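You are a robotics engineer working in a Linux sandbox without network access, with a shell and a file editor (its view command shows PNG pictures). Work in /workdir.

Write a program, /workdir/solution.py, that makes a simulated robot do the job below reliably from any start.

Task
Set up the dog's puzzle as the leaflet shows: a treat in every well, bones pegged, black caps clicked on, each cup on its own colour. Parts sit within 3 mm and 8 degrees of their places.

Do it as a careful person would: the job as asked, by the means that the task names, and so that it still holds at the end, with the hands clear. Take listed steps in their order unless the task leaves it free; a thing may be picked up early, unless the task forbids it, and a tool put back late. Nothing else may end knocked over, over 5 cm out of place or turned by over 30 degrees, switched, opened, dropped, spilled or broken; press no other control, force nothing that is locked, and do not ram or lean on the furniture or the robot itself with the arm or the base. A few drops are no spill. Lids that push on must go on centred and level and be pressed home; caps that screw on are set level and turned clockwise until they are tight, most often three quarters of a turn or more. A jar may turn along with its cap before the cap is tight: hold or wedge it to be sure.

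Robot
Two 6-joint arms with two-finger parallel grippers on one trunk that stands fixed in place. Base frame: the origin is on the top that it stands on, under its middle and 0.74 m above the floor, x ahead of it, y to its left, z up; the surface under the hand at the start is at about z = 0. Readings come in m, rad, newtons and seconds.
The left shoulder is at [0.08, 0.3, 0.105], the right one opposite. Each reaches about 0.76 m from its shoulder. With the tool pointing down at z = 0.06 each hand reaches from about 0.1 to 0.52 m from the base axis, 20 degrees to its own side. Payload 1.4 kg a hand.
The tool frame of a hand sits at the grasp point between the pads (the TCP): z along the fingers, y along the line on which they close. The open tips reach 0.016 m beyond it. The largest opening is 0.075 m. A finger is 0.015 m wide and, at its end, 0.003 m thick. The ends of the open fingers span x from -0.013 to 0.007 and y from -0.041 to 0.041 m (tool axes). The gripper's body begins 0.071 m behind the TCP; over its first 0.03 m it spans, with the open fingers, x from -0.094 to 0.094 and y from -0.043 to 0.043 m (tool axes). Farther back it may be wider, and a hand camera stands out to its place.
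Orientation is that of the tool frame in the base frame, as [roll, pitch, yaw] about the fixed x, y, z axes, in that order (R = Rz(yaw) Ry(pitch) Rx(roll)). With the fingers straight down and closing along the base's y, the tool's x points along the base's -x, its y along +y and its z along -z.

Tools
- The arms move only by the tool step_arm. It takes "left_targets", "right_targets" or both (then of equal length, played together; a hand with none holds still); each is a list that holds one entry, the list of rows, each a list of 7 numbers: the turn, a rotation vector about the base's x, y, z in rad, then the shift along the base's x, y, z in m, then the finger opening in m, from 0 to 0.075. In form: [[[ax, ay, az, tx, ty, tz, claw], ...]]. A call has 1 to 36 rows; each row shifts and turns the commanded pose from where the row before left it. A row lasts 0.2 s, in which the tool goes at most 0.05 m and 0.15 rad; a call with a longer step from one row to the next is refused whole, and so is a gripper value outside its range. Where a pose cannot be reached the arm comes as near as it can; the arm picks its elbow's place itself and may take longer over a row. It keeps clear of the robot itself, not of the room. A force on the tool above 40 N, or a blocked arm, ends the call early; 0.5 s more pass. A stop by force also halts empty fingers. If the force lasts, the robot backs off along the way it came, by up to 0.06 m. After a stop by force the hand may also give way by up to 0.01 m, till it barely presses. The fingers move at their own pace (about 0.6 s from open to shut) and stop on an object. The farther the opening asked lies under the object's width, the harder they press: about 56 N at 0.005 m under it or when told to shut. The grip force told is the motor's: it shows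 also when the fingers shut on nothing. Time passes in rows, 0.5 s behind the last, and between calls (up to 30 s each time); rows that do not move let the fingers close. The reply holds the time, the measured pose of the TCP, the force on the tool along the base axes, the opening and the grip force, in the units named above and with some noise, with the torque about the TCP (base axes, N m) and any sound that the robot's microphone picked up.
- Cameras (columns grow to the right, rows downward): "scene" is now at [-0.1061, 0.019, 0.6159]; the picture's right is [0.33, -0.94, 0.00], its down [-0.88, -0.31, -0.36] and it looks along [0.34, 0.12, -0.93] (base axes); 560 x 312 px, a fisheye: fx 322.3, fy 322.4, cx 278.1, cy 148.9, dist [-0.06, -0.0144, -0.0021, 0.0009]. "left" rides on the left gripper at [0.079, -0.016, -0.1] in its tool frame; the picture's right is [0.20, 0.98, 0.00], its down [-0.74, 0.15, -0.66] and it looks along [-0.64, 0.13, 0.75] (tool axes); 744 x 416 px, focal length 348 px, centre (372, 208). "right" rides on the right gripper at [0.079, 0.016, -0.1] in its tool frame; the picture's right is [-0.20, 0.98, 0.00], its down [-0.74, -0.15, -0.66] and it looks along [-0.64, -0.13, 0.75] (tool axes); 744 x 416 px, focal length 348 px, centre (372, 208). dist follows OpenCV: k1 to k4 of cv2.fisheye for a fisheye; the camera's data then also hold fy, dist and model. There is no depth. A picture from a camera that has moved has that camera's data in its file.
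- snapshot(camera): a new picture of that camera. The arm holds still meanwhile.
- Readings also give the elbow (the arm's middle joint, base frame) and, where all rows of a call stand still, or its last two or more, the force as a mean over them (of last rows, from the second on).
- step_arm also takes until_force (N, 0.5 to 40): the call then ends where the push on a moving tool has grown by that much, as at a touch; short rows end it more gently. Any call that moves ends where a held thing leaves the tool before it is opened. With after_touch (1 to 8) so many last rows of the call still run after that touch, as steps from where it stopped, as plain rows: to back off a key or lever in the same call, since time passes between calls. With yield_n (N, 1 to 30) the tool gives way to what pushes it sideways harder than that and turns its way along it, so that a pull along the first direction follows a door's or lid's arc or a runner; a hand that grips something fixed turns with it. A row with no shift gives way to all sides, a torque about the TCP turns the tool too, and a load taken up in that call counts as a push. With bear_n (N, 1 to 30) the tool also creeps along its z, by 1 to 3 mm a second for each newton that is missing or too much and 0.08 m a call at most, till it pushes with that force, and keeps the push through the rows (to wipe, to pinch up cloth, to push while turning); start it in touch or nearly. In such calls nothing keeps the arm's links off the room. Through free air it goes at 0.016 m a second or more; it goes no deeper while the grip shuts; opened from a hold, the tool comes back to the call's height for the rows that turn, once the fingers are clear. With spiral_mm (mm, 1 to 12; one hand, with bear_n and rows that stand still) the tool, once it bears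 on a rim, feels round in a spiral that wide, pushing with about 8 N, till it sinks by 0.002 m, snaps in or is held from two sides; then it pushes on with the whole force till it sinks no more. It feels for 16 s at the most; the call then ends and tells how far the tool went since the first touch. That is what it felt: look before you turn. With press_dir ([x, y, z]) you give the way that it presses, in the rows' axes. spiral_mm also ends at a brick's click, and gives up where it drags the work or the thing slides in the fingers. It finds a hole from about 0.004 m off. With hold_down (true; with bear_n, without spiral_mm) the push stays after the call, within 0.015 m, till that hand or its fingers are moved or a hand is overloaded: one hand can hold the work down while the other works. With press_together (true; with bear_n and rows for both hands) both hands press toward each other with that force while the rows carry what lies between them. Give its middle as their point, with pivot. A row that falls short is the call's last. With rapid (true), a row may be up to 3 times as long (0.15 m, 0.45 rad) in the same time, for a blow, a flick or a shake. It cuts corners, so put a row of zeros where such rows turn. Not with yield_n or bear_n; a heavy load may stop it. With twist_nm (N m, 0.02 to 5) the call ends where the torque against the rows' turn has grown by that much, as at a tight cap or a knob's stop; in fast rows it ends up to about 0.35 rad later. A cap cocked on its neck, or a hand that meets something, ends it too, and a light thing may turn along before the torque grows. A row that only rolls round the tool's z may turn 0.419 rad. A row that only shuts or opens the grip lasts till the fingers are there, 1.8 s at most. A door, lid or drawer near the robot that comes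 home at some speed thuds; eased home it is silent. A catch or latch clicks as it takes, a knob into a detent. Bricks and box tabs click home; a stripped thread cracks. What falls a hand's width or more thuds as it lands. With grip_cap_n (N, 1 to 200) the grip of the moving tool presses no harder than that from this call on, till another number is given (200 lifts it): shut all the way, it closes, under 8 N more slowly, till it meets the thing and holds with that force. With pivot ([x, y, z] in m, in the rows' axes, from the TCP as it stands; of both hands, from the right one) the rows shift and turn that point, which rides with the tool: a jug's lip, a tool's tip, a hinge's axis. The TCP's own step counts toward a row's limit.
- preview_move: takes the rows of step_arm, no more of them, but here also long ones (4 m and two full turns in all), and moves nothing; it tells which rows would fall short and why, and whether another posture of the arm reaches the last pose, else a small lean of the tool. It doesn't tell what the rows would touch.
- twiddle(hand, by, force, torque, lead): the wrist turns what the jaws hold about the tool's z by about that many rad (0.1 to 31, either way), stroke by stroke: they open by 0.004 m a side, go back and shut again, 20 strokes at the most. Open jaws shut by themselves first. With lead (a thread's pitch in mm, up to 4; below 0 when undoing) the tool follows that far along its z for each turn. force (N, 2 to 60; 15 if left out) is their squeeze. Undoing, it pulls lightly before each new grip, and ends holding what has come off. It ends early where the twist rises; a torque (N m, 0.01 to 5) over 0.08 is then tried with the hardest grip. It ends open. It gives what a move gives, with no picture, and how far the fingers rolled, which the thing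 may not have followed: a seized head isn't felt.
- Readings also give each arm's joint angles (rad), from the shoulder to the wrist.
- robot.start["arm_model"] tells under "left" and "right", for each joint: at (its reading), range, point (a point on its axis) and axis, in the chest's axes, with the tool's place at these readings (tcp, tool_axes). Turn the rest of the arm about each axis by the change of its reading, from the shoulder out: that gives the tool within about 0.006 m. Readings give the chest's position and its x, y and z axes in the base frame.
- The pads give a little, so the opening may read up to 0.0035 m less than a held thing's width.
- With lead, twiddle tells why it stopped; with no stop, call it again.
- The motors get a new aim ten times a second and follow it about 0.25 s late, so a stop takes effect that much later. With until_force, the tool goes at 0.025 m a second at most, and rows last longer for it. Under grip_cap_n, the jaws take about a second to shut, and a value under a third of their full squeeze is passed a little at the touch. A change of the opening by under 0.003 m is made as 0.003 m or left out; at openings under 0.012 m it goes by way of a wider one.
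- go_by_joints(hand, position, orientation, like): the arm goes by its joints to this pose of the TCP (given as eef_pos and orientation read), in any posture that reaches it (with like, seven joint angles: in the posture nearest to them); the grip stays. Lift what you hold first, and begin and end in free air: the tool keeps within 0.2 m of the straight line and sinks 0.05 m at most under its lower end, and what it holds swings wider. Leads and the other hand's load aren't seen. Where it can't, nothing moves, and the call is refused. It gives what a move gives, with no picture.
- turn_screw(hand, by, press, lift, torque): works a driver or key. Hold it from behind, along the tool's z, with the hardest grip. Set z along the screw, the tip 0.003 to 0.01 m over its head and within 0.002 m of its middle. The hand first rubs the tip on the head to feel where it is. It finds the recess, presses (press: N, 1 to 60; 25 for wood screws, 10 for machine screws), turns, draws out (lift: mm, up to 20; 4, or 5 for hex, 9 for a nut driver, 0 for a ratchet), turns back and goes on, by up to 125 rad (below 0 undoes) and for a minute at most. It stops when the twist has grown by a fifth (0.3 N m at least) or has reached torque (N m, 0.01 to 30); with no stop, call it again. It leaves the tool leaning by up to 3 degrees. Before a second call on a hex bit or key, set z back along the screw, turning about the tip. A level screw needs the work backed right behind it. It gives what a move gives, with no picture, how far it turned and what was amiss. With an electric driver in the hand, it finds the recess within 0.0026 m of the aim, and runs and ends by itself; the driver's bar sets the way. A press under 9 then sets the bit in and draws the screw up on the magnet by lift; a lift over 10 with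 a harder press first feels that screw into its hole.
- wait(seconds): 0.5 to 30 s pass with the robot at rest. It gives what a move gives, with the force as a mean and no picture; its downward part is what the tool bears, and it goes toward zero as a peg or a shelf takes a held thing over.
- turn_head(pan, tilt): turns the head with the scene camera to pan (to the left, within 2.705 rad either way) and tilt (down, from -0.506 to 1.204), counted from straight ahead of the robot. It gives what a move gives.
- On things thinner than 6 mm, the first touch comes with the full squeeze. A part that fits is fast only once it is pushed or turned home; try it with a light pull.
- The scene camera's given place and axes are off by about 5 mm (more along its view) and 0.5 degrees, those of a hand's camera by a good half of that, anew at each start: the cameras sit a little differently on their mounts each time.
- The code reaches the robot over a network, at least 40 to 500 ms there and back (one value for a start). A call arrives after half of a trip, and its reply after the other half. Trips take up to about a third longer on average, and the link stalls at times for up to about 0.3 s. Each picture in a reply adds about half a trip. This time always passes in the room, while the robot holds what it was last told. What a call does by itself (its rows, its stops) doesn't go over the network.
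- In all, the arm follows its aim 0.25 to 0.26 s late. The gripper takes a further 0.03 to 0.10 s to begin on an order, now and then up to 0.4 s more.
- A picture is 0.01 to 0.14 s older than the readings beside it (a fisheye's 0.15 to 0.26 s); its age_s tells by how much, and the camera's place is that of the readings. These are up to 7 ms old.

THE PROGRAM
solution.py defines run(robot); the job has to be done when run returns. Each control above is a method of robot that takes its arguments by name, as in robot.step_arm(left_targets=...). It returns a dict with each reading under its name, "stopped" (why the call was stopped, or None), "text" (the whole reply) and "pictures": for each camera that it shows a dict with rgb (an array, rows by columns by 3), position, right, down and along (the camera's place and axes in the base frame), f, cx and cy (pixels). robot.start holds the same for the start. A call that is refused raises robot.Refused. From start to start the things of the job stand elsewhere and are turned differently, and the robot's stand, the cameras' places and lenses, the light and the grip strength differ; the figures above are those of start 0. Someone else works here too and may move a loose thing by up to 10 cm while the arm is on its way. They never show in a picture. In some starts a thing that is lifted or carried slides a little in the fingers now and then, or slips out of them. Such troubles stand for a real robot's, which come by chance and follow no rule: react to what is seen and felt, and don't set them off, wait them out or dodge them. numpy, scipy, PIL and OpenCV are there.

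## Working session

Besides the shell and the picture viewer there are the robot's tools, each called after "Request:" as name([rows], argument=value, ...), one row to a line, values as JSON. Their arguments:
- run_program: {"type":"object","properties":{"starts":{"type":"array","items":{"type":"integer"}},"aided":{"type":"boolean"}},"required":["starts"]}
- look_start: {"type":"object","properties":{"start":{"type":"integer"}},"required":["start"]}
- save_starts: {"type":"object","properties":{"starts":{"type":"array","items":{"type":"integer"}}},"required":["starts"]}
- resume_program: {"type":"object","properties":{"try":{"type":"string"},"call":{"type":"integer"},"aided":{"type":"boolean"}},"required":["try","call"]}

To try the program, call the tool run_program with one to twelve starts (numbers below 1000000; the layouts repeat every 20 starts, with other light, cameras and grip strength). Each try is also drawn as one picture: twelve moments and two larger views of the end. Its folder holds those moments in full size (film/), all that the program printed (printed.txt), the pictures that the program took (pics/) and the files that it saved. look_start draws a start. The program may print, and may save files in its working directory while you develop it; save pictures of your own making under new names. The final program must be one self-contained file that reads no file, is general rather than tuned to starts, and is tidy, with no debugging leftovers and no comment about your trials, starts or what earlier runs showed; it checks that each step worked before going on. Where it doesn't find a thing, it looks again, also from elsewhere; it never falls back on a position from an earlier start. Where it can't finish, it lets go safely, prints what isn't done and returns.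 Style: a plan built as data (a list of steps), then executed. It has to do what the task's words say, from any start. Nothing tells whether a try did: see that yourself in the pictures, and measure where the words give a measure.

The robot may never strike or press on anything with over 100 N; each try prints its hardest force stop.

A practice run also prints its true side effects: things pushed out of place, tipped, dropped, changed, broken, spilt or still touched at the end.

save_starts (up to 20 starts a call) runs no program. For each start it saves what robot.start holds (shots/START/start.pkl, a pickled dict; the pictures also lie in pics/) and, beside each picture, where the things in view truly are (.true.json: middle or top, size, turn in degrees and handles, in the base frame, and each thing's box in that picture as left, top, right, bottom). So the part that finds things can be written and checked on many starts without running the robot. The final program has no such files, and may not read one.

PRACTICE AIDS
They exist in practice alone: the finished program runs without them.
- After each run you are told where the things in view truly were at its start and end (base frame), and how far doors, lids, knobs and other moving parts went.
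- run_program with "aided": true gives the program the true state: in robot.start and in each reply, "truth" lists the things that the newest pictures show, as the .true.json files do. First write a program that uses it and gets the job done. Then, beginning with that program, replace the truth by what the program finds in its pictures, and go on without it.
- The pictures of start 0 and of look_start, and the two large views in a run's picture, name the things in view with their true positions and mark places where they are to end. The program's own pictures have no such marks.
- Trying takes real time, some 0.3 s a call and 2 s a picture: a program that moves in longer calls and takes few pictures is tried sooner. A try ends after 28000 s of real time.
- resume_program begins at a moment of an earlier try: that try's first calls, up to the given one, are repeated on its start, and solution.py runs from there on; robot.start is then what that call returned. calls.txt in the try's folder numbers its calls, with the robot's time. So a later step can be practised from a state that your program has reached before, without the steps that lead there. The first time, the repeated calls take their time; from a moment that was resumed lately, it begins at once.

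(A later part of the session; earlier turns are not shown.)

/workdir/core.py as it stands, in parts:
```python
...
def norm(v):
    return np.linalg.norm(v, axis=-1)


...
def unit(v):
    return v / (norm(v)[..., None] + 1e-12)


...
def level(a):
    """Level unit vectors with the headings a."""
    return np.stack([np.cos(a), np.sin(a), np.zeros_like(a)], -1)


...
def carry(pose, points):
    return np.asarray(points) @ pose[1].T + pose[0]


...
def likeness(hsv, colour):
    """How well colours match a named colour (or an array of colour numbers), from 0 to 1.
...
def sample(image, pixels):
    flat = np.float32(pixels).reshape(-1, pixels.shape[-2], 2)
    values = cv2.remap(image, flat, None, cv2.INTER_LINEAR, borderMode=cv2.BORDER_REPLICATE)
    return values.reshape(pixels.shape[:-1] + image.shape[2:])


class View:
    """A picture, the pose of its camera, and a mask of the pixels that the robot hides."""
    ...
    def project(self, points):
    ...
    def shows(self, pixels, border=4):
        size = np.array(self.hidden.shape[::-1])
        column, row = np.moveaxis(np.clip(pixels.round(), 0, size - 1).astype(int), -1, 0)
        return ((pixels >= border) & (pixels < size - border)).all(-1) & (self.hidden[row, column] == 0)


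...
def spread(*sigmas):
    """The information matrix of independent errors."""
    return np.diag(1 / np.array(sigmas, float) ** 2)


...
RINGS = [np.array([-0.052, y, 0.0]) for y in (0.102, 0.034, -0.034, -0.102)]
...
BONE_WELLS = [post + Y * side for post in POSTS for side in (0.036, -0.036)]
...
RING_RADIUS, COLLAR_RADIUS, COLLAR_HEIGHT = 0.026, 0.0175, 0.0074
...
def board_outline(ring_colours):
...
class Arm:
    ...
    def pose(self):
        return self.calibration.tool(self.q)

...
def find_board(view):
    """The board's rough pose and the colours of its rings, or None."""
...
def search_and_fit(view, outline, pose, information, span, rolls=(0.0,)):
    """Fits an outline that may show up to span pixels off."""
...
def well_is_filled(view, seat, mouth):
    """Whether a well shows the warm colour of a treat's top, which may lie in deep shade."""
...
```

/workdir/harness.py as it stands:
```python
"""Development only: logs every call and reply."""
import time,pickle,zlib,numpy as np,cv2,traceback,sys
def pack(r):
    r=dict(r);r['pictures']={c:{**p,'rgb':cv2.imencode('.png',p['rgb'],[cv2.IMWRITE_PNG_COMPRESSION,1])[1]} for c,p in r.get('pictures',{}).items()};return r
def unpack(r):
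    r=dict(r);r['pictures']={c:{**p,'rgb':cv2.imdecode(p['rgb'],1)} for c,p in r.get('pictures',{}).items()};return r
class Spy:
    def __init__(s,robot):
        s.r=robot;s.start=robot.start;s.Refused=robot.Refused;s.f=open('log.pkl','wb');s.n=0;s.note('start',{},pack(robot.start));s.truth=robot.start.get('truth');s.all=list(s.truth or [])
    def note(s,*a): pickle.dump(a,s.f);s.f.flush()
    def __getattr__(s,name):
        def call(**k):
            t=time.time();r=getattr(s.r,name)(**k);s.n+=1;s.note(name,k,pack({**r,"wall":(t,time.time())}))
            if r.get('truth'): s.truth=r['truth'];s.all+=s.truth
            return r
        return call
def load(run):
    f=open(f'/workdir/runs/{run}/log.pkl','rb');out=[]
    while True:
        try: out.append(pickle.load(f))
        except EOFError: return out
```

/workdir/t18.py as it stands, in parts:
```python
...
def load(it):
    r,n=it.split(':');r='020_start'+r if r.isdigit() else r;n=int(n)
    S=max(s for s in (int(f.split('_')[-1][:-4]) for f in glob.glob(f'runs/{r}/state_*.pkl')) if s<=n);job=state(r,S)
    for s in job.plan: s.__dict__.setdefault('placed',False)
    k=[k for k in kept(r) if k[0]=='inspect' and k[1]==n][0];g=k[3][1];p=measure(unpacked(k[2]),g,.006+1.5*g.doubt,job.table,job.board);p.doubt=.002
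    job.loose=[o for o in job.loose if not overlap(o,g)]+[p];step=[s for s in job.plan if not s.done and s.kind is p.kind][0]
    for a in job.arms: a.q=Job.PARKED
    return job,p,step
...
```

Request:
run_program(starts=[362,361,366,369,371,373,375,378,379,360,367,376], aided=false)

```text
start 362: the program ran to its end; ended at 1173 s after 446 calls; force stops 0; side effects: none; picture: runs/036_start362/film.png
truly, at the start (base frame, m): marrow treat middle [0.217, 0.166, 0.018], turned 50.0 degrees; marrow treat middle [0.273, 0.27, 0.018], turned 30.0 degrees; marrow treat middle [0.085, 0.128, 0.009], turned 174.0 degrees; marrow treat middle [0.129, 0.092, 0.009], turned -11.0 degrees; marrow treat middle [0.362, 0.34, 0.018], turned 41.0 degrees; marrow treat middle [0.318, 0.256, 0.018], turned -63.0 degrees; marrow treat middle [0.308, 0.203, 0.018], turned 44.0 degrees; marrow treat middle [0.293, 0.144, 0.018], turned -90.0 degrees; green puzzle cup middle [0.419, 0.176, 0.03], turned 28.0 degrees; red puzzle cup middle [0.467, 0.359, 0.03], turned -20.0 degrees; yellow puzzle cup middle [0.473, -0.007, 0.03], turned -157.0 degrees; purple puzzle cup middle [0.376, 0.27, 0.03], turned -109.0 degrees; bone paddle middle [0.494, -0.313, 0.021], turned -17.0 degrees; lock peg middle [0.472, -0.227, 0.028], turned 64.0 degrees; bone paddle middle [0.37, -0.28, 0.021], turned -90.0 degrees; lock peg middle [0.313, -0.388, 0.028], turned 89.0 degrees
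truly, at the end (base frame, m): green puzzle cup middle [0.255, 0.072, 0.06], turned -2.0 degrees; red puzzle cup middle [0.255, 0.004, 0.06], turned -92.0 degrees; yellow puzzle cup middle [0.254, -0.063, 0.06], turned -134.0 degrees; purple puzzle cup middle [0.254, -0.131, 0.06], turned -161.0 degrees; bone paddle middle [0.348, -0.097, 0.051], turned -90.0 degrees; lock peg middle [0.326, -0.097, 0.046], turned 62.0 degrees; bone paddle middle [0.347, 0.038, 0.051], turned -90.0 degrees; lock peg middle [0.326, 0.038, 0.046], turned 113.0 degrees; black post cap middle [0.358, 0.038, 0.073], turned 174.0 degrees; black post cap middle [0.358, -0.098, 0.073], turned 54.0 degrees
treat 7: the left arm stopped: stopped in row 9 (left hand): the held thing left the tool; the commanded pose is now the measured one

start 361: the program ran to its end; ended at 1281 s after 479 calls; force stops 0; side effects: none; picture: runs/036_start361/film.png
truly, at the start (base frame, m): marrow treat middle [0.272, 0.202, 0.018], turned 80.0 degrees; marrow treat middle [0.246, 0.373, 0.012], turned -16.0 degrees; marrow treat middle [0.125, 0.119, 0.009], turned 20.0 degrees; marrow treat middle [0.246, 0.25, 0.018], turned 0.0 degrees; marrow treat middle [0.52, 0.268, 0.011], turned -90.0 degrees; marrow treat middle [0.427, 0.313, 0.018], turned -116.0 degrees; marrow treat middle [0.354, 0.351, 0.018], turned 59.0 degrees; marrow treat middle [0.293, 0.144, 0.018], turned -90.0 degrees; green puzzle cup middle [0.46, 0.075, 0.03], turned -13.0 degrees; red puzzle cup middle [0.49, 0.198, 0.03], turned 5.0 degrees; yellow puzzle cup middle [0.425, 0.162, 0.03], turned 13.0 degrees; purple puzzle cup middle [0.368, 0.276, 0.03], turned 162.0 degrees; bone paddle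 middle [0.497, -0.361, 0.021], turned -170.0 degrees; lock peg middle [0.448, -0.151, 0.028], turned -158.0 degrees; bone paddle middle [0.37, -0.28, 0.021], turned -90.0 degrees; lock peg middle [0.44, -0.253, 0.028], turned -167.0 degrees
truly, at the end (base frame, m): green puzzle cup middle [0.254, 0.072, 0.06], turned -46.0 degrees; red puzzle cup middle [0.255, 0.004, 0.06], turned -98.0 degrees; yellow puzzle cup middle [0.253, -0.064, 0.06], turned -20.0 degrees; purple puzzle cup middle [0.255, -0.131, 0.06], turned 108.0 degrees; bone paddle middle [0.347, -0.098, 0.051], turned -90.0 degrees; lock peg middle [0.326, 0.038, 0.046], turned -180.0 degrees; bone paddle middle [0.347, 0.038, 0.051], turned -91.0 degrees; lock peg middle [0.326, -0.098, 0.046], turned -177.0 degrees; black post cap middle [0.358, 0.038, 0.073], turned 121.0 degrees; black post cap middle [0.358, -0.098, 0.073], turned 37.0 degrees

start 366: the program ran to its end; ended at 1243 s after 459 calls; force stops 0; side effects: none; picture: runs/036_start366/film.png
truly, at the start (base frame, m): marrow treat middle [0.239, 0.615, 0.018], turned -90.0 degrees; marrow treat middle [0.231, 0.448, 0.018], turned -90.0 degrees; marrow treat middle [0.383, 0.681, 0.011], turned -173.0 degrees; marrow treat middle [0.446, 0.679, 0.011], turned 0.0 degrees; marrow treat middle [0.319, 0.515, 0.018], turned 156.0 degrees; marrow treat middle [0.293, 0.444, 0.018], turned -90.0 degrees; green puzzle cup middle [0.442, 0.422, 0.03], turned 113.0 degrees; red puzzle cup middle [0.41, 0.552, 0.03], turned 158.0 degrees; yellow puzzle cup middle [0.455, 0.283, 0.03], turned 52.0 degrees; purple puzzle cup middle [0.487, 0.585, 0.03], turned -114.0 degrees; bone paddle middle [0.392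, 0.034, 0.021], turned 4.0 degrees; lock peg middle [0.437, 0.139, 0.028], turned 174.0 degrees; bone paddle middle [0.344, -0.089, 0.021], turned 80.0 degrees; lock peg middle [0.284, 0.08, 0.028], turned 65.0 degrees; black post cap middle [0.118, 0.104, 0.009], turned 102.0 degrees; black post cap middle [0.087, 0.046, 0.009], turned -178.0 degrees
truly, at the end (base frame, m): green puzzle cup middle [0.254, 0.373, 0.06], turned 111.0 degrees; red puzzle cup middle [0.254, 0.304, 0.06], turned 127.0 degrees; yellow puzzle cup middle [0.254, 0.236, 0.06], turned 31.0 degrees; purple puzzle cup middle [0.254, 0.168, 0.06], turned -179.0 degrees; bone paddle middle [0.348, 0.338, 0.051], turned -90.0 degrees; lock peg middle [0.326, 0.202, 0.046], turned -159.0 degrees; bone paddle middle [0.348, 0.202, 0.051], turned -89.0 degrees; lock peg middle [0.326, 0.338, 0.046], turned 106.0 degrees; black post cap middle [0.358, 0.338, 0.073], turned -172.0 degrees; black post cap middle [0.358, 0.202, 0.073], turned 84.0 degrees
treat 2: the treat is not where it was seen

start 369: the program ran to its end; ended at 1019 s after 451 calls; force stops 0; side effects: none; picture: runs/036_start369/film.png
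truly, at the start (base frame, m): marrow treat middle [0.277, 0.375, 0.011], turned 0.0 degrees; marrow treat middle [0.232, 0.301, 0.018], turned 118.0 degrees; marrow treat middle [0.205, 0.189, 0.018], turned -25.0 degrees; marrow treat middle [0.184, 0.108, 0.018], turned -107.0 degrees; marrow treat middle [0.371, 0.305, 0.018], turned -134.0 degrees; marrow treat middle [0.292, 0.261, 0.018], turned -90.0 degrees; marrow treat middle [0.341, 0.255, 0.018], turned 29.0 degrees; marrow treat middle [0.335, 0.358, 0.018], turned 9.0 degrees; green puzzle cup middle [0.483, 0.108, 0.03], turned 23.0 degrees; red puzzle cup middle [0.464, 0.223, 0.03], turned 115.0 degrees; yellow puzzle cup middle [0.319, 0.159, 0.03], turned 123.0 degrees; purple puzzle cup middle [0.441, 0.307, 0.03], turned -4.0 degrees; bone paddle middle [0.455, -0.28, 0.021], turned -90.0 degrees; lock peg middle [0.476, 0.02, 0.028], turned -62.0 degrees; bone paddle middle [0.37, -0.28, 0.021], turned -90.0 degrees; lock peg middle [0.291, -0.372, 0.028], turned 26.0 degrees
truly, at the end (base frame, m): green puzzle cup middle [0.255, 0.072, 0.06], turned -18.0 degrees; red puzzle cup middle [0.254, 0.004, 0.06], turned 73.0 degrees; yellow puzzle cup middle [0.253, -0.064, 0.06], turned 92.0 degrees; purple puzzle cup middle [0.254, -0.131, 0.06], turned -65.0 degrees; bone paddle middle [0.347, -0.097, 0.051], turned -91.0 degrees; lock peg middle [0.326, -0.098, 0.046], turned -22.0 degrees; bone paddle middle [0.348, 0.038, 0.051], turned -94.0 degrees; lock peg middle [0.326, 0.039, 0.046], turned 46.0 degrees; black post cap middle [0.358, 0.038, 0.073], turned 175.0 degrees; black post cap middle [0.358, -0.098, 0.073], turned -33.0 degrees

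start 371: the program ran to its end; ended at 1247 s after 481 calls; force stops 0; side effects: none; picture: runs/036_start371/film.png
truly, at the start (base frame, m): marrow treat middle [0.266, -0.028, 0.018], turned -170.0 degrees; marrow treat middle [0.181, -0.009, 0.018], turned 125.0 degrees; marrow treat middle [0.095, -0.081, 0.009], turned -147.0 degrees; marrow treat middle [0.148, -0.061, 0.009], turned -170.0 degrees; marrow treat middle [0.4, -0.01, 0.018], turned -117.0 degrees; marrow treat middle [0.415, 0.175, 0.011], turned -1.0 degrees; marrow treat middle [0.345, 0.121, 0.018], turned 135.0 degrees; marrow treat middle [0.285, 0.124, 0.018], turned 24.0 degrees; green puzzle cup middle [0.438, -0.334, 0.03], turned -12.0 degrees; red puzzle cup middle [0.402, 0.11, 0.03], turned -4.0 degrees; yellow puzzle cup middle [0.453, -0.252, 0.03], turned 71.0 degrees; purple puzzle cup middle [0.514, 0.066, 0.027], turned 21.0 degrees; bone paddle middle [0.455, -0.48, 0.021], turned -90.0 degrees; lock peg middle [0.305, -0.43, 0.028], turned -90.0 degrees; bone paddle middle [0.37, -0.48, 0.021], turned -90.0 degrees; lock peg middle [0.387, -0.588, 0.028], turned -42.0 degrees
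truly, at the end (base frame, m): green puzzle cup middle [0.254, -0.128, 0.06], turned 28.0 degrees; red puzzle cup middle [0.254, -0.195, 0.06], turned -56.0 degrees; yellow puzzle cup middle [0.254, -0.264, 0.06], turned 71.0 degrees; purple puzzle cup middle [0.254, -0.332, 0.06], turned -59.0 degrees; bone paddle middle [0.348, -0.299, 0.051], turned -88.0 degrees; lock peg middle [0.326, -0.162, 0.046], turned -54.0 degrees; bone paddle middle [0.347, -0.162, 0.051], turned -90.0 degrees; lock peg middle [0.326, -0.299, 0.046], turned -3.0 degrees; black post cap middle [0.358, -0.162, 0.073], turned -114.0 degrees; black post cap middle [0.358, -0.298, 0.073], turned 107.0 degrees; red tape gun middle [0.119, 0.677, 0.029], turned 5.0 degrees; address label middle [0.185, 0.53, 0.075], turned -90.0 degrees
truly, parts that move: brown carton right bottom flap turns from 90 (shut) to 0 (open) degrees: -0 at the start, -0 to -0 on the way, -0 at the end; brown carton back bottom flap turns from 90 (shut) to 0 (open) degrees: 0 at the start, 0 to 0 on the way, 0 at the end
treat 8: the treat is not where it was seen
treat 8: the treat is not where it was seen

start 373: the program ran to its end; ended at 1393 s after 527 calls; force stops 0; side effects: none; picture: runs/036_start373/film.png
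truly, at the start (base frame, m): marrow treat middle [0.183, 0.131, 0.011], turned -2.0 degrees; marrow treat middle [0.16, -0.114, 0.018], turned 168.0 degrees; marrow treat middle [0.218, 0.066, 0.018], turned 42.0 degrees; marrow treat middle [0.077, -0.124, 0.009], turned 88.0 degrees; marrow treat middle [0.467, -0.035, 0.011], turned 89.0 degrees; marrow treat middle [0.3, -0.055, 0.018], turned -75.0 degrees; marrow treat middle [0.248, -0.075, 0.018], turned -33.0 degrees; marrow treat middle [0.35, -0.056, 0.018], turned -148.0 degrees; green puzzle cup middle [0.421, -0.165, 0.03], turned 113.0 degrees; red puzzle cup middle [0.448, 0.077, 0.03], turned -26.0 degrees; yellow puzzle cup middle [0.398, -0.335, 0.03], turned 49.0 degrees; purple puzzle cup middle [0.349, 0.079, 0.03], turned 13.0 degrees; bone paddle middle [0.436, -0.621, 0.021], turned -86.0 degrees; lock peg middle [0.389, -0.273, 0.028], turned 166.0 degrees; bone paddle middle [0.32, -0.53, 0.021], turned -90.0 degrees; lock peg middle [0.253, -0.572, 0.028], turned -115.0 degrees
truly, at the end (base frame, m): green puzzle cup middle [0.205, -0.178, 0.06], turned 139.0 degrees; red puzzle cup middle [0.204, -0.245, 0.06], turned -166.0 degrees; yellow puzzle cup middle [0.204, -0.314, 0.06], turned 15.0 degrees; purple puzzle cup middle [0.205, -0.382, 0.06], turned -97.0 degrees; bone paddle middle [0.298, -0.348, 0.051], turned -89.0 degrees; lock peg middle [0.276, -0.212, 0.046], turned 157.0 degrees; bone paddle middle [0.298, -0.212, 0.051], turned -91.0 degrees; lock peg middle [0.276, -0.348, 0.046], turned -56.0 degrees; black post cap middle [0.308, -0.348, 0.073], turned 48.0 degrees; black post cap middle [0.308, -0.212, 0.073], turned 68.0 degrees; brown carton right bottom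 flap middle [-0.042, 0.8, 0.005], turned to -0.0 degrees (shut 90.0, open 0.0); brown carton back bottom flap middle [-0.046, 0.835, 0.011], turned to 0.0 degrees (shut 90.0, open 0.0); red tape gun middle [0.069, 0.627, 0.029], turned 5.0 degrees; address label middle [0.135, 0.48, 0.075], turned -90.0 degrees
truly, parts that move: brown carton right bottom flap turns from 90 (shut) to 0 (open) degrees: -0 at the start, -0 to -0 on the way, -0 at the end; brown carton back bottom flap turns from 90 (shut) to 0 (open) degrees: 0 at the start, 0 to 0 on the way, 0 at the end
treat 5: the treat is not where it was seen
treat 6: the right arm stopped: stopped in row 8 (right hand): the held thing left the tool; the commanded pose is now the measured one
cap 1: the cap is not where it was seen
red cup: the left arm stopped: out of reach

start 375: the program ran to its end; ended at 1024 s after 438 calls; force stops 0; side effects: none; picture: runs/036_start375/film.png
truly, at the start (base frame, m): marrow treat middle [0.209, 0.1, 0.018], turned 8.0 degrees; marrow treat middle [0.114, -0.132, 0.011], turned -91.0 degrees; marrow treat middle [0.026, -0.113, 0.009], turned -7.0 degrees; marrow treat middle [0.19, 0.008, 0.018], turned -103.0 degrees; marrow treat middle [0.294, 0.098, 0.018], turned -89.0 degrees; marrow treat middle [0.275, -0.027, 0.018], turned -57.0 degrees; marrow treat middle [0.352, 0.126, 0.011], turned -3.0 degrees; marrow treat middle [0.246, 0.084, 0.018], turned 180.0 degrees; green puzzle cup middle [0.35, -0.067, 0.03], turned -46.0 degrees; red puzzle cup middle [0.325, 0.032, 0.03], turned 97.0 degrees; yellow puzzle cup middle [0.425, -0.283, 0.03], turned -38.0 degrees; purple puzzle cup middle [0.398, 0.054, 0.03], turned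 -45.0 degrees; bone paddle middle [0.435, -0.619, 0.021], turned 170.0 degrees; lock peg middle [0.37, -0.452, 0.028], turned 27.0 degrees; bone paddle middle [0.268, -0.626, 0.021], turned 92.0 degrees; lock peg middle [0.342, -0.583, 0.028], turned 58.0 degrees
truly, at the end (base frame, m): green puzzle cup middle [0.204, -0.178, 0.06], turned -40.0 degrees; red puzzle cup middle [0.204, -0.246, 0.06], turned 27.0 degrees; yellow puzzle cup middle [0.204, -0.314, 0.06], turned -89.0 degrees; purple puzzle cup middle [0.204, -0.382, 0.06], turned -153.0 degrees; bone paddle middle [0.298, -0.348, 0.051], turned -90.0 degrees; lock peg middle [0.276, -0.212, 0.046], turned 50.0 degrees; bone paddle middle [0.298, -0.212, 0.051], turned -90.0 degrees; lock peg middle [0.275, -0.348, 0.046], turned 109.0 degrees; black post cap middle [0.308, -0.212, 0.073], turned -16.0 degrees; black post cap middle [0.308, -0.348, 0.073], turned 119.0 degrees; brown carton right bottom flap middle [-0.042, 0.8, 0.005], turned to -0.0 degrees (shut 90.0, open 0.0); red tape gun middle [0.069, 0.627, 0.029], turned 5.0 degrees; brown carton back bottom flap middle [-0.046, 0.835, 0.011], turned to 0.0 degrees (shut 90.0, open 0.0); address label middle [0.135, 0.48, 0.075], turned -90.0 degrees; label feeder middle [0.161, 0.48, 0.038], turned -90.0 degrees
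truly, parts that move: brown carton right bottom flap turns from 90 (shut) to 0 (open) degrees: -0 at the start, -0 to -0 on the way, -0 at the end; brown carton back bottom flap turns from 90 (shut) to 0 (open) degrees: 0 at the start, 0 to 0 on the way, 0 at the end

start 378: the program ran to its end; ended at 1112 s after 434 calls; force stops 0; side effects: none; picture: runs/036_start378/film.png
truly, at the start (base frame, m): marrow treat middle [0.25, 0.336, 0.018], turned -34.0 degrees; marrow treat middle [0.022, 0.128, 0.009], turned -18.0 degrees; marrow treat middle [0.183, 0.264, 0.018], turned 108.0 degrees; marrow treat middle [0.515, 0.31, 0.011], turned 91.0 degrees; marrow treat middle [0.451, 0.293, 0.018], turned -105.0 degrees; marrow treat middle [0.311, 0.352, 0.018], turned -94.0 degrees; marrow treat middle [0.467, 0.362, 0.018], turned 15.0 degrees; green puzzle cup middle [0.458, 0.207, 0.03], turned 47.0 degrees; red puzzle cup middle [0.452, 0.423, 0.03], turned 64.0 degrees; yellow puzzle cup middle [0.327, 0.259, 0.03], turned 133.0 degrees; purple puzzle cup middle [0.353, 0.453, 0.03], turned 64.0 degrees; bone paddle middle [0.455, -0.18, 0.021], turned -90.0 degrees; lock peg middle [0.448, 0.038, 0.028], turned 164.0 degrees; bone paddle middle [0.37, -0.18, 0.021], turned -90.0 degrees; lock peg middle [0.296, -0.242, 0.028], turned -134.0 degrees; black post cap middle [0.068, -0.079, 0.009], turned -26.0 degrees
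truly, at the end (base frame, m): green puzzle cup middle [0.254, 0.172, 0.06], turned 15.0 degrees; red puzzle cup middle [0.254, 0.103, 0.06], turned -2.0 degrees; yellow puzzle cup middle [0.254, 0.036, 0.06], turned 96.0 degrees; purple puzzle cup middle [0.253, -0.032, 0.06], turned -25.0 degrees; bone paddle middle [0.348, 0.003, 0.051], turned -91.0 degrees; lock peg middle [0.326, 0.138, 0.046], turned -160.0 degrees; bone paddle middle [0.348, 0.139, 0.051], turned -90.0 degrees; lock peg middle [0.326, 0.002, 0.046], turned -147.0 degrees; black post cap middle [0.358, 0.138, 0.073], turned -52.0 degrees; black post cap middle [0.358, 0.002, 0.073], turned -150.0 degrees

start 379: the program ran to its end; ended at 1004 s after 434 calls; force stops 0; side effects: none; picture: runs/036_start379/film.png
truly, at the start (base frame, m): marrow treat middle [0.094, 0.041, 0.009], turned -1.0 degrees; marrow treat middle [0.24, 0.295, 0.018], turned 67.0 degrees; marrow treat middle [0.25, 0.137, 0.018], turned -43.0 degrees; marrow treat middle [0.276, 0.2, 0.018], turned -64.0 degrees; marrow treat middle [0.358, 0.177, 0.018], turned -42.0 degrees; marrow treat middle [0.311, 0.327, 0.011], turned -2.0 degrees; marrow treat middle [0.335, 0.253, 0.018], turned -85.0 degrees; marrow treat middle [0.453, 0.17, 0.018], turned 115.0 degrees; green puzzle cup middle [0.45, 0.061, 0.03], turned 102.0 degrees; red puzzle cup middle [0.401, 0.324, 0.027], turned 133.0 degrees; yellow puzzle cup middle [0.349, 0.117, 0.03], turned 52.0 degrees; purple puzzle cup middle [0.513, 0.201, 0.027], turned -3.0 degrees; bone paddle middle [0.455, -0.33, 0.021], turned -90.0 degrees; lock peg middle [0.427, -0.205, 0.028], turned 156.0 degrees; bone paddle middle [0.37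, -0.33, 0.021], turned -90.0 degrees; lock peg middle [0.412, -0.434, 0.028], turned 8.0 degrees
truly, at the end (base frame, m): green puzzle cup middle [0.254, 0.021, 0.06], turned 48.0 degrees; red puzzle cup middle [0.254, -0.047, 0.06], turned 17.0 degrees; yellow puzzle cup middle [0.254, -0.113, 0.06], turned 25.0 degrees; purple puzzle cup middle [0.254, -0.183, 0.06], turned -30.0 degrees; bone paddle middle [0.347, -0.012, 0.051], turned -90.0 degrees; lock peg middle [0.326, -0.012, 0.046], turned 146.0 degrees; bone paddle middle [0.348, -0.148, 0.051], turned -89.0 degrees; lock peg middle [0.326, -0.148, 0.046], turned 24.0 degrees; black post cap middle [0.358, -0.148, 0.073], turned 106.0 degrees; black post cap middle [0.358, -0.012, 0.073], turned -138.0 degrees
treat 2: the treat is not where it was seen

start 360: the program ran to its end; ended at 1158 s after 428 calls; force stops 0; side effects: none; picture: runs/036_start360/film.png
truly, at the start (base frame, m): marrow treat middle [0.111, 0.127, 0.009], turned 135.0 degrees; marrow treat middle [0.168, 0.105, 0.013], turned -76.0 degrees; marrow treat middle [0.228, 0.188, 0.018], turned -128.0 degrees; marrow treat middle [0.28, 0.215, 0.018], turned 166.0 degrees; marrow treat middle [0.515, 0.297, 0.011], turned 96.0 degrees; marrow treat middle [0.289, 0.358, 0.018], turned -173.0 degrees; marrow treat middle [0.422, 0.375, 0.011], turned 178.0 degrees; marrow treat middle [0.29, 0.266, 0.018], turned -47.0 degrees; green puzzle cup middle [0.45, 0.17, 0.03], turned -90.0 degrees; red puzzle cup middle [0.381, 0.22, 0.03], turned 21.0 degrees; yellow puzzle cup middle [0.488, 0.018, 0.03], turned 1.0 degrees; purple puzzle cup middle [0.365, 0.371, 0.027], turned 114.0 degrees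; bone paddle middle [0.455, -0.28, 0.021], turned -90.0 degrees; lock peg middle [0.426, -0.021, 0.028], turned 149.0 degrees; bone paddle middle [0.37, -0.28, 0.021], turned -90.0 degrees; lock peg middle [0.286, -0.375, 0.028], turned -60.0 degrees
truly, at the end (base frame, m): green puzzle cup middle [0.254, 0.071, 0.06], turned -114.0 degrees; red puzzle cup middle [0.255, 0.004, 0.06], turned -26.0 degrees; yellow puzzle cup middle [0.255, -0.064, 0.06], turned 17.0 degrees; purple puzzle cup middle [0.254, -0.132, 0.06], turned -25.0 degrees; bone paddle middle [0.348, -0.098, 0.051], turned -90.0 degrees; lock peg middle [0.326, -0.098, 0.046], turned 119.0 degrees; bone paddle middle [0.347, 0.039, 0.051], turned -91.0 degrees; lock peg middle [0.325, 0.038, 0.046], turned -38.0 degrees; black post cap middle [0.358, -0.098, 0.073], turned 130.0 degrees; black post cap middle [0.358, 0.038, 0.073], turned -6.0 degrees

start 367: the program ran to its end; ended at 936 s after 396 calls; force stops 0; side effects: none; picture: runs/036_start367/film.png
truly, at the start (base frame, m): marrow treat middle [0.262, 0.371, 0.013], turned 46.0 degrees; marrow treat middle [0.115, 0.108, 0.009], turned 61.0 degrees; marrow treat middle [0.236, 0.236, 0.018], turned 31.0 degrees; marrow treat middle [0.199, 0.142, 0.018], turned -15.0 degrees; marrow treat middle [0.331, 0.357, 0.018], turned -64.0 degrees; marrow treat middle [0.39, 0.318, 0.018], turned -64.0 degrees; marrow treat middle [0.364, 0.252, 0.018], turned -55.0 degrees; marrow treat middle [0.499, 0.253, 0.018], turned -175.0 degrees; green puzzle cup middle [0.492, 0.134, 0.03], turned 2.0 degrees; red puzzle cup middle [0.478, 0.338, 0.03], turned -99.0 degrees; yellow puzzle cup middle [0.408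, 0.188, 0.03], turned 75.0 degrees; purple puzzle cup middle [0.388, 0.383, 0.025], turned -95.0 degrees; bone paddle middle [0.481, -0.333, 0.021], turned -144.0 degrees; lock peg middle [0.452, 0.029, 0.028], turned -161.0 degrees; bone paddle middle [0.307, -0.37, 0.021], turned -1.0 degrees; lock peg middle [0.319, -0.277, 0.028], turned -41.0 degrees
truly, at the end (base frame, m): green puzzle cup middle [0.253, 0.072, 0.06], turned -46.0 degrees; red puzzle cup middle [0.254, 0.004, 0.06], turned -162.0 degrees; yellow puzzle cup middle [0.254, -0.064, 0.06], turned 35.0 degrees; purple puzzle cup middle [0.254, -0.133, 0.06], turned 104.0 degrees; bone paddle middle [0.347, 0.038, 0.051], turned -90.0 degrees; lock peg middle [0.326, -0.098, 0.046], turned 169.0 degrees; bone paddle middle [0.348, -0.098, 0.051], turned -90.0 degrees; lock peg middle [0.326, 0.038, 0.046], turned -48.0 degrees; black post cap middle [0.358, -0.098, 0.073], turned -110.0 degrees; black post cap middle [0.358, 0.038, 0.073], turned 72.0 degrees

start 376: the program ran to its end; ended at 1032 s after 428 calls; force stops 0; side effects: none; picture: runs/036_start376/film.png
truly, at the start (base frame, m): marrow treat middle [0.099, 0.183, 0.009], turned 93.0 degrees; marrow treat middle [0.248, 0.254, 0.018], turned -134.0 degrees; marrow treat middle [0.053, 0.099, 0.009], turned 83.0 degrees; marrow treat middle [0.231, 0.148, 0.018], turned -90.0 degrees; marrow treat middle [0.368, 0.201, 0.018], turned -168.0 degrees; marrow treat middle [0.361, 0.334, 0.018], turned -90.0 degrees; marrow treat middle [0.298, 0.205, 0.018], turned -90.0 degrees; marrow treat middle [0.293, 0.144, 0.018], turned -90.0 degrees; green puzzle cup middle [0.484, 0.093, 0.03],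 turned -131.0 degrees; red puzzle cup middle [0.394, 0.266, 0.03], turned 24.0 degrees; yellow puzzle cup middle [0.465, -0.035, 0.03], turned 139.0 degrees; purple puzzle cup middle [0.48, 0.262, 0.03], turned -3.0 degrees; bone paddle middle [0.481, -0.314, 0.021], turned -170.0 degrees; lock peg middle [0.454, -0.234, 0.028], turned -74.0 degrees; bone paddle middle [0.37, -0.28, 0.021], turned -90.0 degrees; lock peg middle [0.308, -0.265, 0.028], turned -96.0 degrees
truly, at the end (base frame, m): green puzzle cup middle [0.254, 0.071, 0.06], turned -104.0 degrees; red puzzle cup middle [0.254, 0.005, 0.06], turned -33.0 degrees; yellow puzzle cup middle [0.254, -0.063, 0.06], turned 158.0 degrees; purple puzzle cup middle [0.254, -0.131, 0.06], turned -77.0 degrees; bone paddle middle [0.348, -0.097, 0.051], turned -91.0 degrees; lock peg middle [0.326, 0.039, 0.046], turned -92.0 degrees; bone paddle middle [0.348, 0.039, 0.051], turned -92.0 degrees; lock peg middle [0.326, -0.098, 0.046], turned -103.0 degrees; black post cap middle [0.358, 0.038, 0.073], turned 85.0 degrees; black post cap middle [0.358, -0.098, 0.073], turned 107.0 degrees; address label middle [0.185, 0.73, 0.075], turned -90.0 degrees
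```

```bash
cd /workdir; cat wells.py; ls runs/036_start362 runs/036_start362/pics | head -30; ls runs/036_start362/pics | wc -l; cat runs/036_start362/pics/$(ls runs/036_start362/pics | grep json | sed -n 20p)
```

```text
"""for each try and well: a crop from the last hand picture in which the well is open to view"""
from dev import *
import glob
def pic(f):
    j=json.load(open(f[:-4]+'.json'));j['rgb']=cv2.imread(f)[...,::-1];return j
def num(f): return int(f.split('/')[-1].split('_')[0])
O=board_outline(['green','red','yellow','purple']);rows=[]
for r in sorted(sum([glob.glob('runs/'+g) for g in sys.argv[2:]],[])):
    for f in sorted(glob.glob(r+'/pics/*scene.png'),key=num)[1:]:
        found=find_board(View(pic(f)))
        if found: break
    b=found[0][0];B=(np.array([.306 if b[0]>.281 else .256,min((-.03,.27,-.23,-.28,.02,.07,-.08),key=lambda y:abs(y-b[1])),.039]),np.eye(3))
    wells=[(w,0.) for w in BONE_WELLS]+[(w,COLLAR_HEIGHT) for w in RINGS];crops=[None]*8
    for f in sorted([f for f in glob.glob(r+'/pics/*.png') if 'scene' not in f],key=num)[::-1]:
        todo=[i for i in range(8) if crops[i] is None]
        if not todo: break
        v=View(pic(f))
        if (likeness(v.hsv,'blue')>.5).sum()<15000: continue
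        steep=[i for i in todo if unit(v.pose[0]-carry(B,wells[i][0]))[2]>(.75 if i<4 else .74) and v.shows(v.project(carry(B,wells[i][0])),-30)]
        if not steep: continue
        fit=search_and_fit(v,O,B,spread(*[0.03]*3,*[0.1]*3),60,(-.05,0,.05))
        if fit.score<.2: continue
        for i in steep:
            top=carry(fit.pose,wells[i][0]-Z*.003);p=v.project(top)
            core_=sample(v.hsv,v.project(top+.003*level(np.arange(12)*np.pi/6))[None])[0];ring=sample(v.hsv,v.project(top+.008*level(np.arange(12)*np.pi/6))[None])[0]
            if v.shows(p,15) and well_is_filled(v,(carry(fit.pose,wells[i][0]-Z*.012),np.eye(3)),fit.pose[0][2]+wells[i][1]) and core_[:,2].mean()<.62 and np.median(ring[:,0])<60 and (likeness(core_,'marrow')>.3).mean()>.3 and (likeness(ring,'warm')>.3).mean()>.2:
                h=int(.03*348/norm(top-v.pose[0]));c=cv2.getRectSubPix(np.uint8(v.rgb),(2*h,2*h),tuple(map(float,p)))
                c=cv2.resize(c,(110,110));cv2.putText(c,str(num(f)),(2,106),0,.4,(255,255,255),1);crops[i]=c
    row=[c if c is not None else np.zeros((110,110,3),np.uint8) for c in crops];lab=np.zeros((110,50,3),np.uint8);cv2.putText(lab,r[-3:],(2,60),0,.6,(255,255,0),2)
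    rows.append(np.hstack([lab]+row));print(r,sum(c is not None for c in crops),flush=True)
cv2.imwrite(sys.argv[1],np.vstack(rows)[...,::-1])
runs/036_start362:
calls.txt
film
film.png
pics
printed.txt
solution.py

runs/036_start362/pics:
000_left.json
000_left.png
000_right.json
000_right.png
000_scene.json
000_scene.png
007_scene.json
007_scene.png
013_scene.json
013_scene.png
017_right.json
017_right.png
020_right.json
020_right.png
024_right.json
024_right.png
027_right.json
027_right.png
030_right.json
030_right.png
033_right.json
222
{"position": [0.2801, -0.1137, 0.1703], "right": [-0.5844, 0.8114, -0.0009], "down": [0.5518, 0.3981, 0.7328], "along": [0.595, 0.4278, -0.6805], "f": 348.3, "cx": 372.0, "cy": 208.0, "age_s": 0.105}
```

```bash
cd /workdir; cat > wells2.py <<'E'
"""for each try and well: the last open view of a seated treat; all open views for the wells without one"""
from dev import *
import glob,core
core.log=lambda *a:None
def pic(f):
    j=json.load(open(f[:-4]+'.json'));j['rgb']=cv2.imread(f)[...,::-1];return j
def num(f): return int(f.split('/')[-1].split('_')[0])
O=board_outline(['green','red','yellow','purple']);rows=[];extra=[]
for r in sorted(sum([glob.glob('runs/'+g) for g in sys.argv[2:]],[])):
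    for f in sorted(glob.glob(r+'/pics/*scene.png'),key=num)[1:]:
        found=find_board(View(pic(f)))
        if found: break
    b=found[0][0];B=(np.array([.306 if b[0]>.281 else .256,min((-.03,.27,-.23,-.28,.02,.07,-.08),key=lambda y:abs(y-b[1])),.039]),np.eye(3))
    wells=[(w,0.) for w in BONE_WELLS]+[(w,COLLAR_HEIGHT) for w in RINGS];crops=[None]*8;cands=[[] for _ in range(8)]
    for f in sorted([f for f in glob.glob(r+'/pics/*.png') if 'scene' not in f],key=num)[::-1]:
        todo=[i for i in range(8) if crops[i] is None]
        if not todo: break
        v=View(pic(f))
        if (likeness(v.hsv,'blue')>.5).sum()<10000: continue
        steep=[i for i in todo if unit(v.pose[0]-carry(B,wells[i][0]))[2]>.66 and v.shows(v.project(carry(B,wells[i][0])),-30)]
        if not steep: continue
        fit=search_and_fit(v,O,B,spread(*[0.03]*3,*[0.1]*3),60,(-.05,0,.05))
        if fit.score<.2: continue
        for i in steep:
            top=carry(fit.pose,wells[i][0]-Z*.003);p=v.project(top)
            core_=sample(v.hsv,v.project(top+.003*level(np.arange(12)*np.pi/6))[None])[0];ring=sample(v.hsv,v.project(top+.008*level(np.arange(12)*np.pi/6))[None])[0]
            if not(v.shows(p,15) and well_is_filled(v,(carry(fit.pose,wells[i][0]-Z*.012),np.eye(3)),carry(fit.pose,wells[i][0]+Z*wells[i][1]))): continue
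            h=int(.03*348/norm(top-v.pose[0]));c=cv2.getRectSubPix(np.uint8(v.rgb),(2*h,2*h),tuple(map(float,p)))
            c=np.uint8(255*(cv2.resize(c,(110,110))/255.)**.7);cv2.putText(c,str(num(f)),(2,106),0,.4,(255,255,255),1)
            if unit(v.pose[0]-top)[2]>.75 and core_[:,2].mean()<.62 and np.median(ring[:,0])<60 and (likeness(core_,'marrow')>.3).mean()>.3 and (likeness(ring,'warm')>.3).mean()>.2: crops[i]=c
            else: cands[i].append(c)
    lab=np.zeros((110,50,3),np.uint8);cv2.putText(lab,r[-3:],(2,60),0,.6,(255,255,0),2);blank=np.zeros((110,110,3),np.uint8)
    rows.append(np.hstack([lab]+[blank if c is None else c for c in crops]));print(r,sum(c is not None for c in crops),flush=True)
    for i in range(8):
        if crops[i] is None: extra.append(np.hstack([lab]+(cands[i][::-1]+[blank]*8)[:8]))
cv2.imwrite(sys.argv[1],np.vstack(rows)[...,::-1])
if extra: cv2.imwrite(sys.argv[1][:-4]+'x.png',np.vstack(extra)[...,::-1])
E
(python3 wells2.py v/w1.png '036_start36*' > /tmp/w1.txt 2>&1 &) ; python3 wells2.py v/w2.png '036_start37*'; sleep 20; cat /tmp/w1.txt; ls v/w*
```

```text
runs/036_start371 8
runs/036_start373 8
runs/036_start375 8
runs/036_start376 6
runs/036_start378 8
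runs/036_start379 7
runs/036_start360 8
runs/036_start361 8
runs/036_start362 7
runs/036_start366 8
runs/036_start367 8
runs/036_start369 8
v/w1.png
v/w1x.png
v/w2.png
v/w2x.png
v/wells28.png
```

```bash
cd /workdir; python3 -c "
import cv2,numpy as np
cv2.imwrite('v/a.png',np.vstack([cv2.imread('v/w1.png'),cv2.imread('v/w2.png')]))
cv2.imwrite('v/b.png',np.vstack([cv2.imread('v/w1x.png'),cv2.imread('v/w2x.png')]))"
```

```text
(no output)
```

View /workdir/v/a.png

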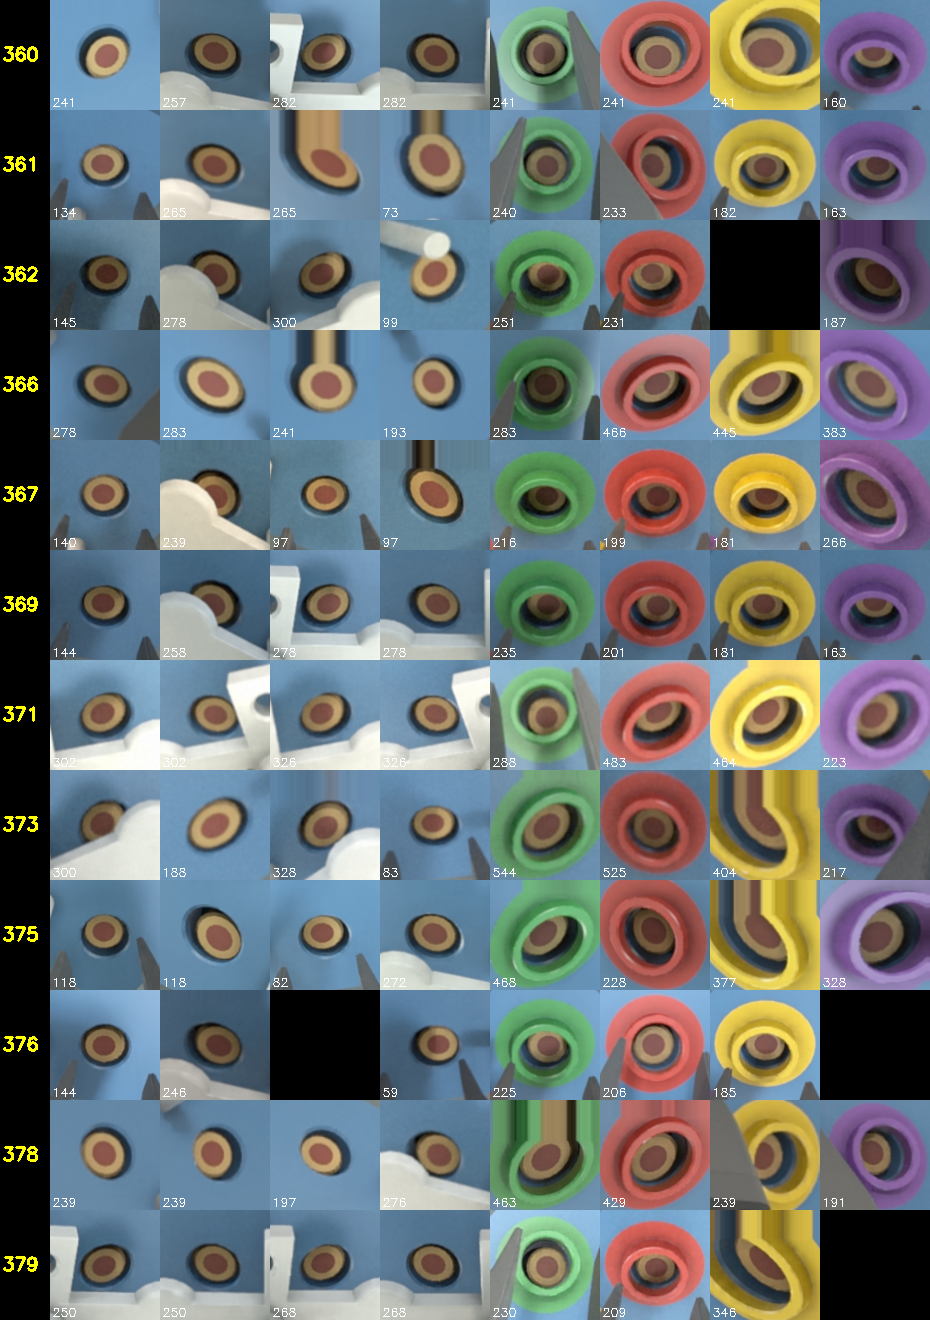

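View /workdir/v/b.png

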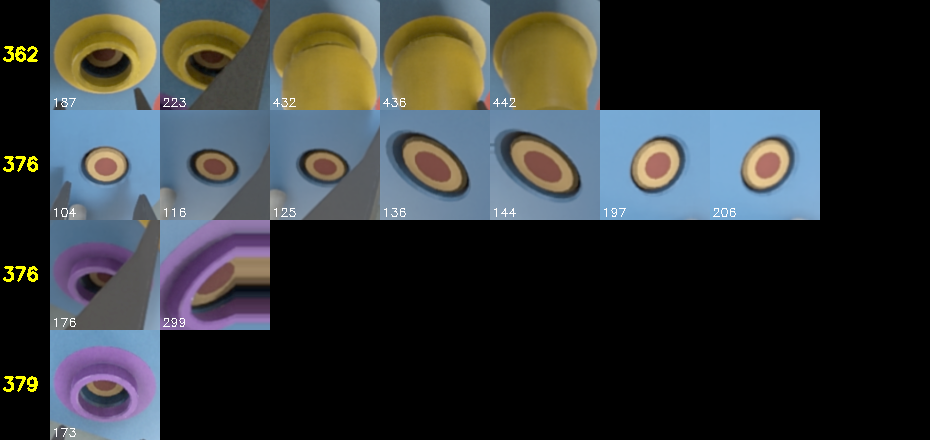

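```bash
cd /workdir; for s in 362 366 371 373 379; do echo == $s; cat runs/036_start$s/printed.txt; done; grep -n "scene" <(ls runs/036_start373/pics | grep png); awk '{print $1,$2,$4}' runs/036_start373/calls.txt | sed -n 440,527p | tr '\n' ';'; cat pm.py
```

```text
== 362
treat 7: the left arm stopped: stopped in row 9 (left hand): the held thing left the tool; the commanded pose is now the measured one
== 366
treat 2: the treat is not where it was seen
== 371
treat 8: the treat is not where it was seen
treat 8: the treat is not where it was seen
== 373
treat 5: the treat is not where it was seen
treat 6: the right arm stopped: stopped in row 8 (right hand): the held thing left the tool; the commanded pose is now the measured one
cap 1: the cap is not where it was seen
red cup: the left arm stopped: out of reach
== 379
treat 2: the treat is not where it was seen
3:000_scene.png
4:007_scene.png
5:013_scene.png
39:150_scene.png
45:186_scene.png
81:345_scene.png
120:523_scene.png
440 1175.6 step_arm;441 1185.2 step_arm;442 1194.0 step_arm;443 1194.3 snapshot;444 1198.4 step_arm;445 1201.1 step_arm;446 1203.7 step_arm;447 1206.7 step_arm;448 1207.0 snapshot;449 1214.8 step_arm;450 1215.1 snapshot;451 1218.0 step_arm;452 1220.2 step_arm;453 1222.5 step_arm;454 1224.7 step_arm;455 1225.0 snapshot;456 1227.5 step_arm;457 1229.8 step_arm;458 1232.0 step_arm;459 1233.0 step_arm;460 1234.1 step_arm;461 1235.1 go_by_joints;462 1242.2 step_arm;463 1242.5 snapshot;464 1245.3 step_arm;465 1247.8 step_arm;466 1249.2 step_arm;467 1252.2 step_arm;468 1261.1 step_arm;469 1262.9 step_arm;470 1264.2 wait;471 1264.5 snapshot;472 1275.5 step_arm;473 1275.8 snapshot;474 1281.8 step_arm;475 1282.1 snapshot;476 1287.7 step_arm;477 1288.0 snapshot;478 1290.8 step_arm;479 1293.5 step_arm;480 1296.2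 step_arm;481 1299.1 step_arm;482 1299.4 snapshot;483 1305.3 step_arm;484 1305.6 snapshot;485 1308.3 step_arm;486 1310.5 step_arm;487 1310.8 snapshot;488 1313.6 step_arm;489 1315.2 step_arm;490 1316.8 step_arm;491 1318.0 go_by_joints;492 1318.3 snapshot;493 1321.1 step_arm;494 1325.4 step_arm;495 1325.7 snapshot;496 1329.5 step_arm;497 1332.3 step_arm;498 1334.9 step_arm;499 1337.9 step_arm;500 1338.2 snapshot;501 1343.1 step_arm;502 1343.4 snapshot;503 1346.1 step_arm;504 1348.3 step_arm;505 1348.6 snapshot;506 1351.3 step_arm;507 1352.7 step_arm;508 1353.9 step_arm;509 1355.0 go_by_joints;510 1355.2 snapshot;511 1358.2 step_arm;512 1360.4 step_arm;513 1362.6 step_arm;514 1364.8 step_arm;515 1365.1 snapshot;516 1367.7 step_arm;517 1369.9 step_arm;518 1372.1 step_arm;519 1372.4 snapshot;520 1375.2 step_arm;521 1376.7 step_arm;522 1378.3 step_arm;523 1379.4 go_by_joints;524 1379.7 snapshot;525 1382.5 step_arm;526 1391.4 step_arm;527 1392.8 step_arm;import sys,glob,cv2,numpy as np
r=sys.argv[1];a,b=int(sys.argv[2]),int(sys.argv[3]);cols=int(sys.argv[4]) if len(sys.argv)>4 else 4
num=lambda f:int(f.split('/')[-1].split('_')[0])
fs=[f for f in sorted(glob.glob(f'/workdir/runs/{r}/pics/*.png'),key=num) if a<=num(f)<=b]
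if len(sys.argv)>5: fs=[f for f in fs if num(f) in map(int,sys.argv[5:])]
w=1600//cols;T=[]
for f in fs:
    im=cv2.resize(cv2.imread(f),(w,int(w*.56)),interpolation=cv2.INTER_AREA);cv2.putText(im,f.split('/')[-1][:-4],(3,16),0,.55,(0,255,255),2);T.append(im)
while len(T)%cols: T.append(0*T[0])
cv2.imwrite('/workdir/v/a.png',np.vstack([np.hstack(T[i:i+cols]) for i in range(0,len(T),cols)]));print(len(fs))
```

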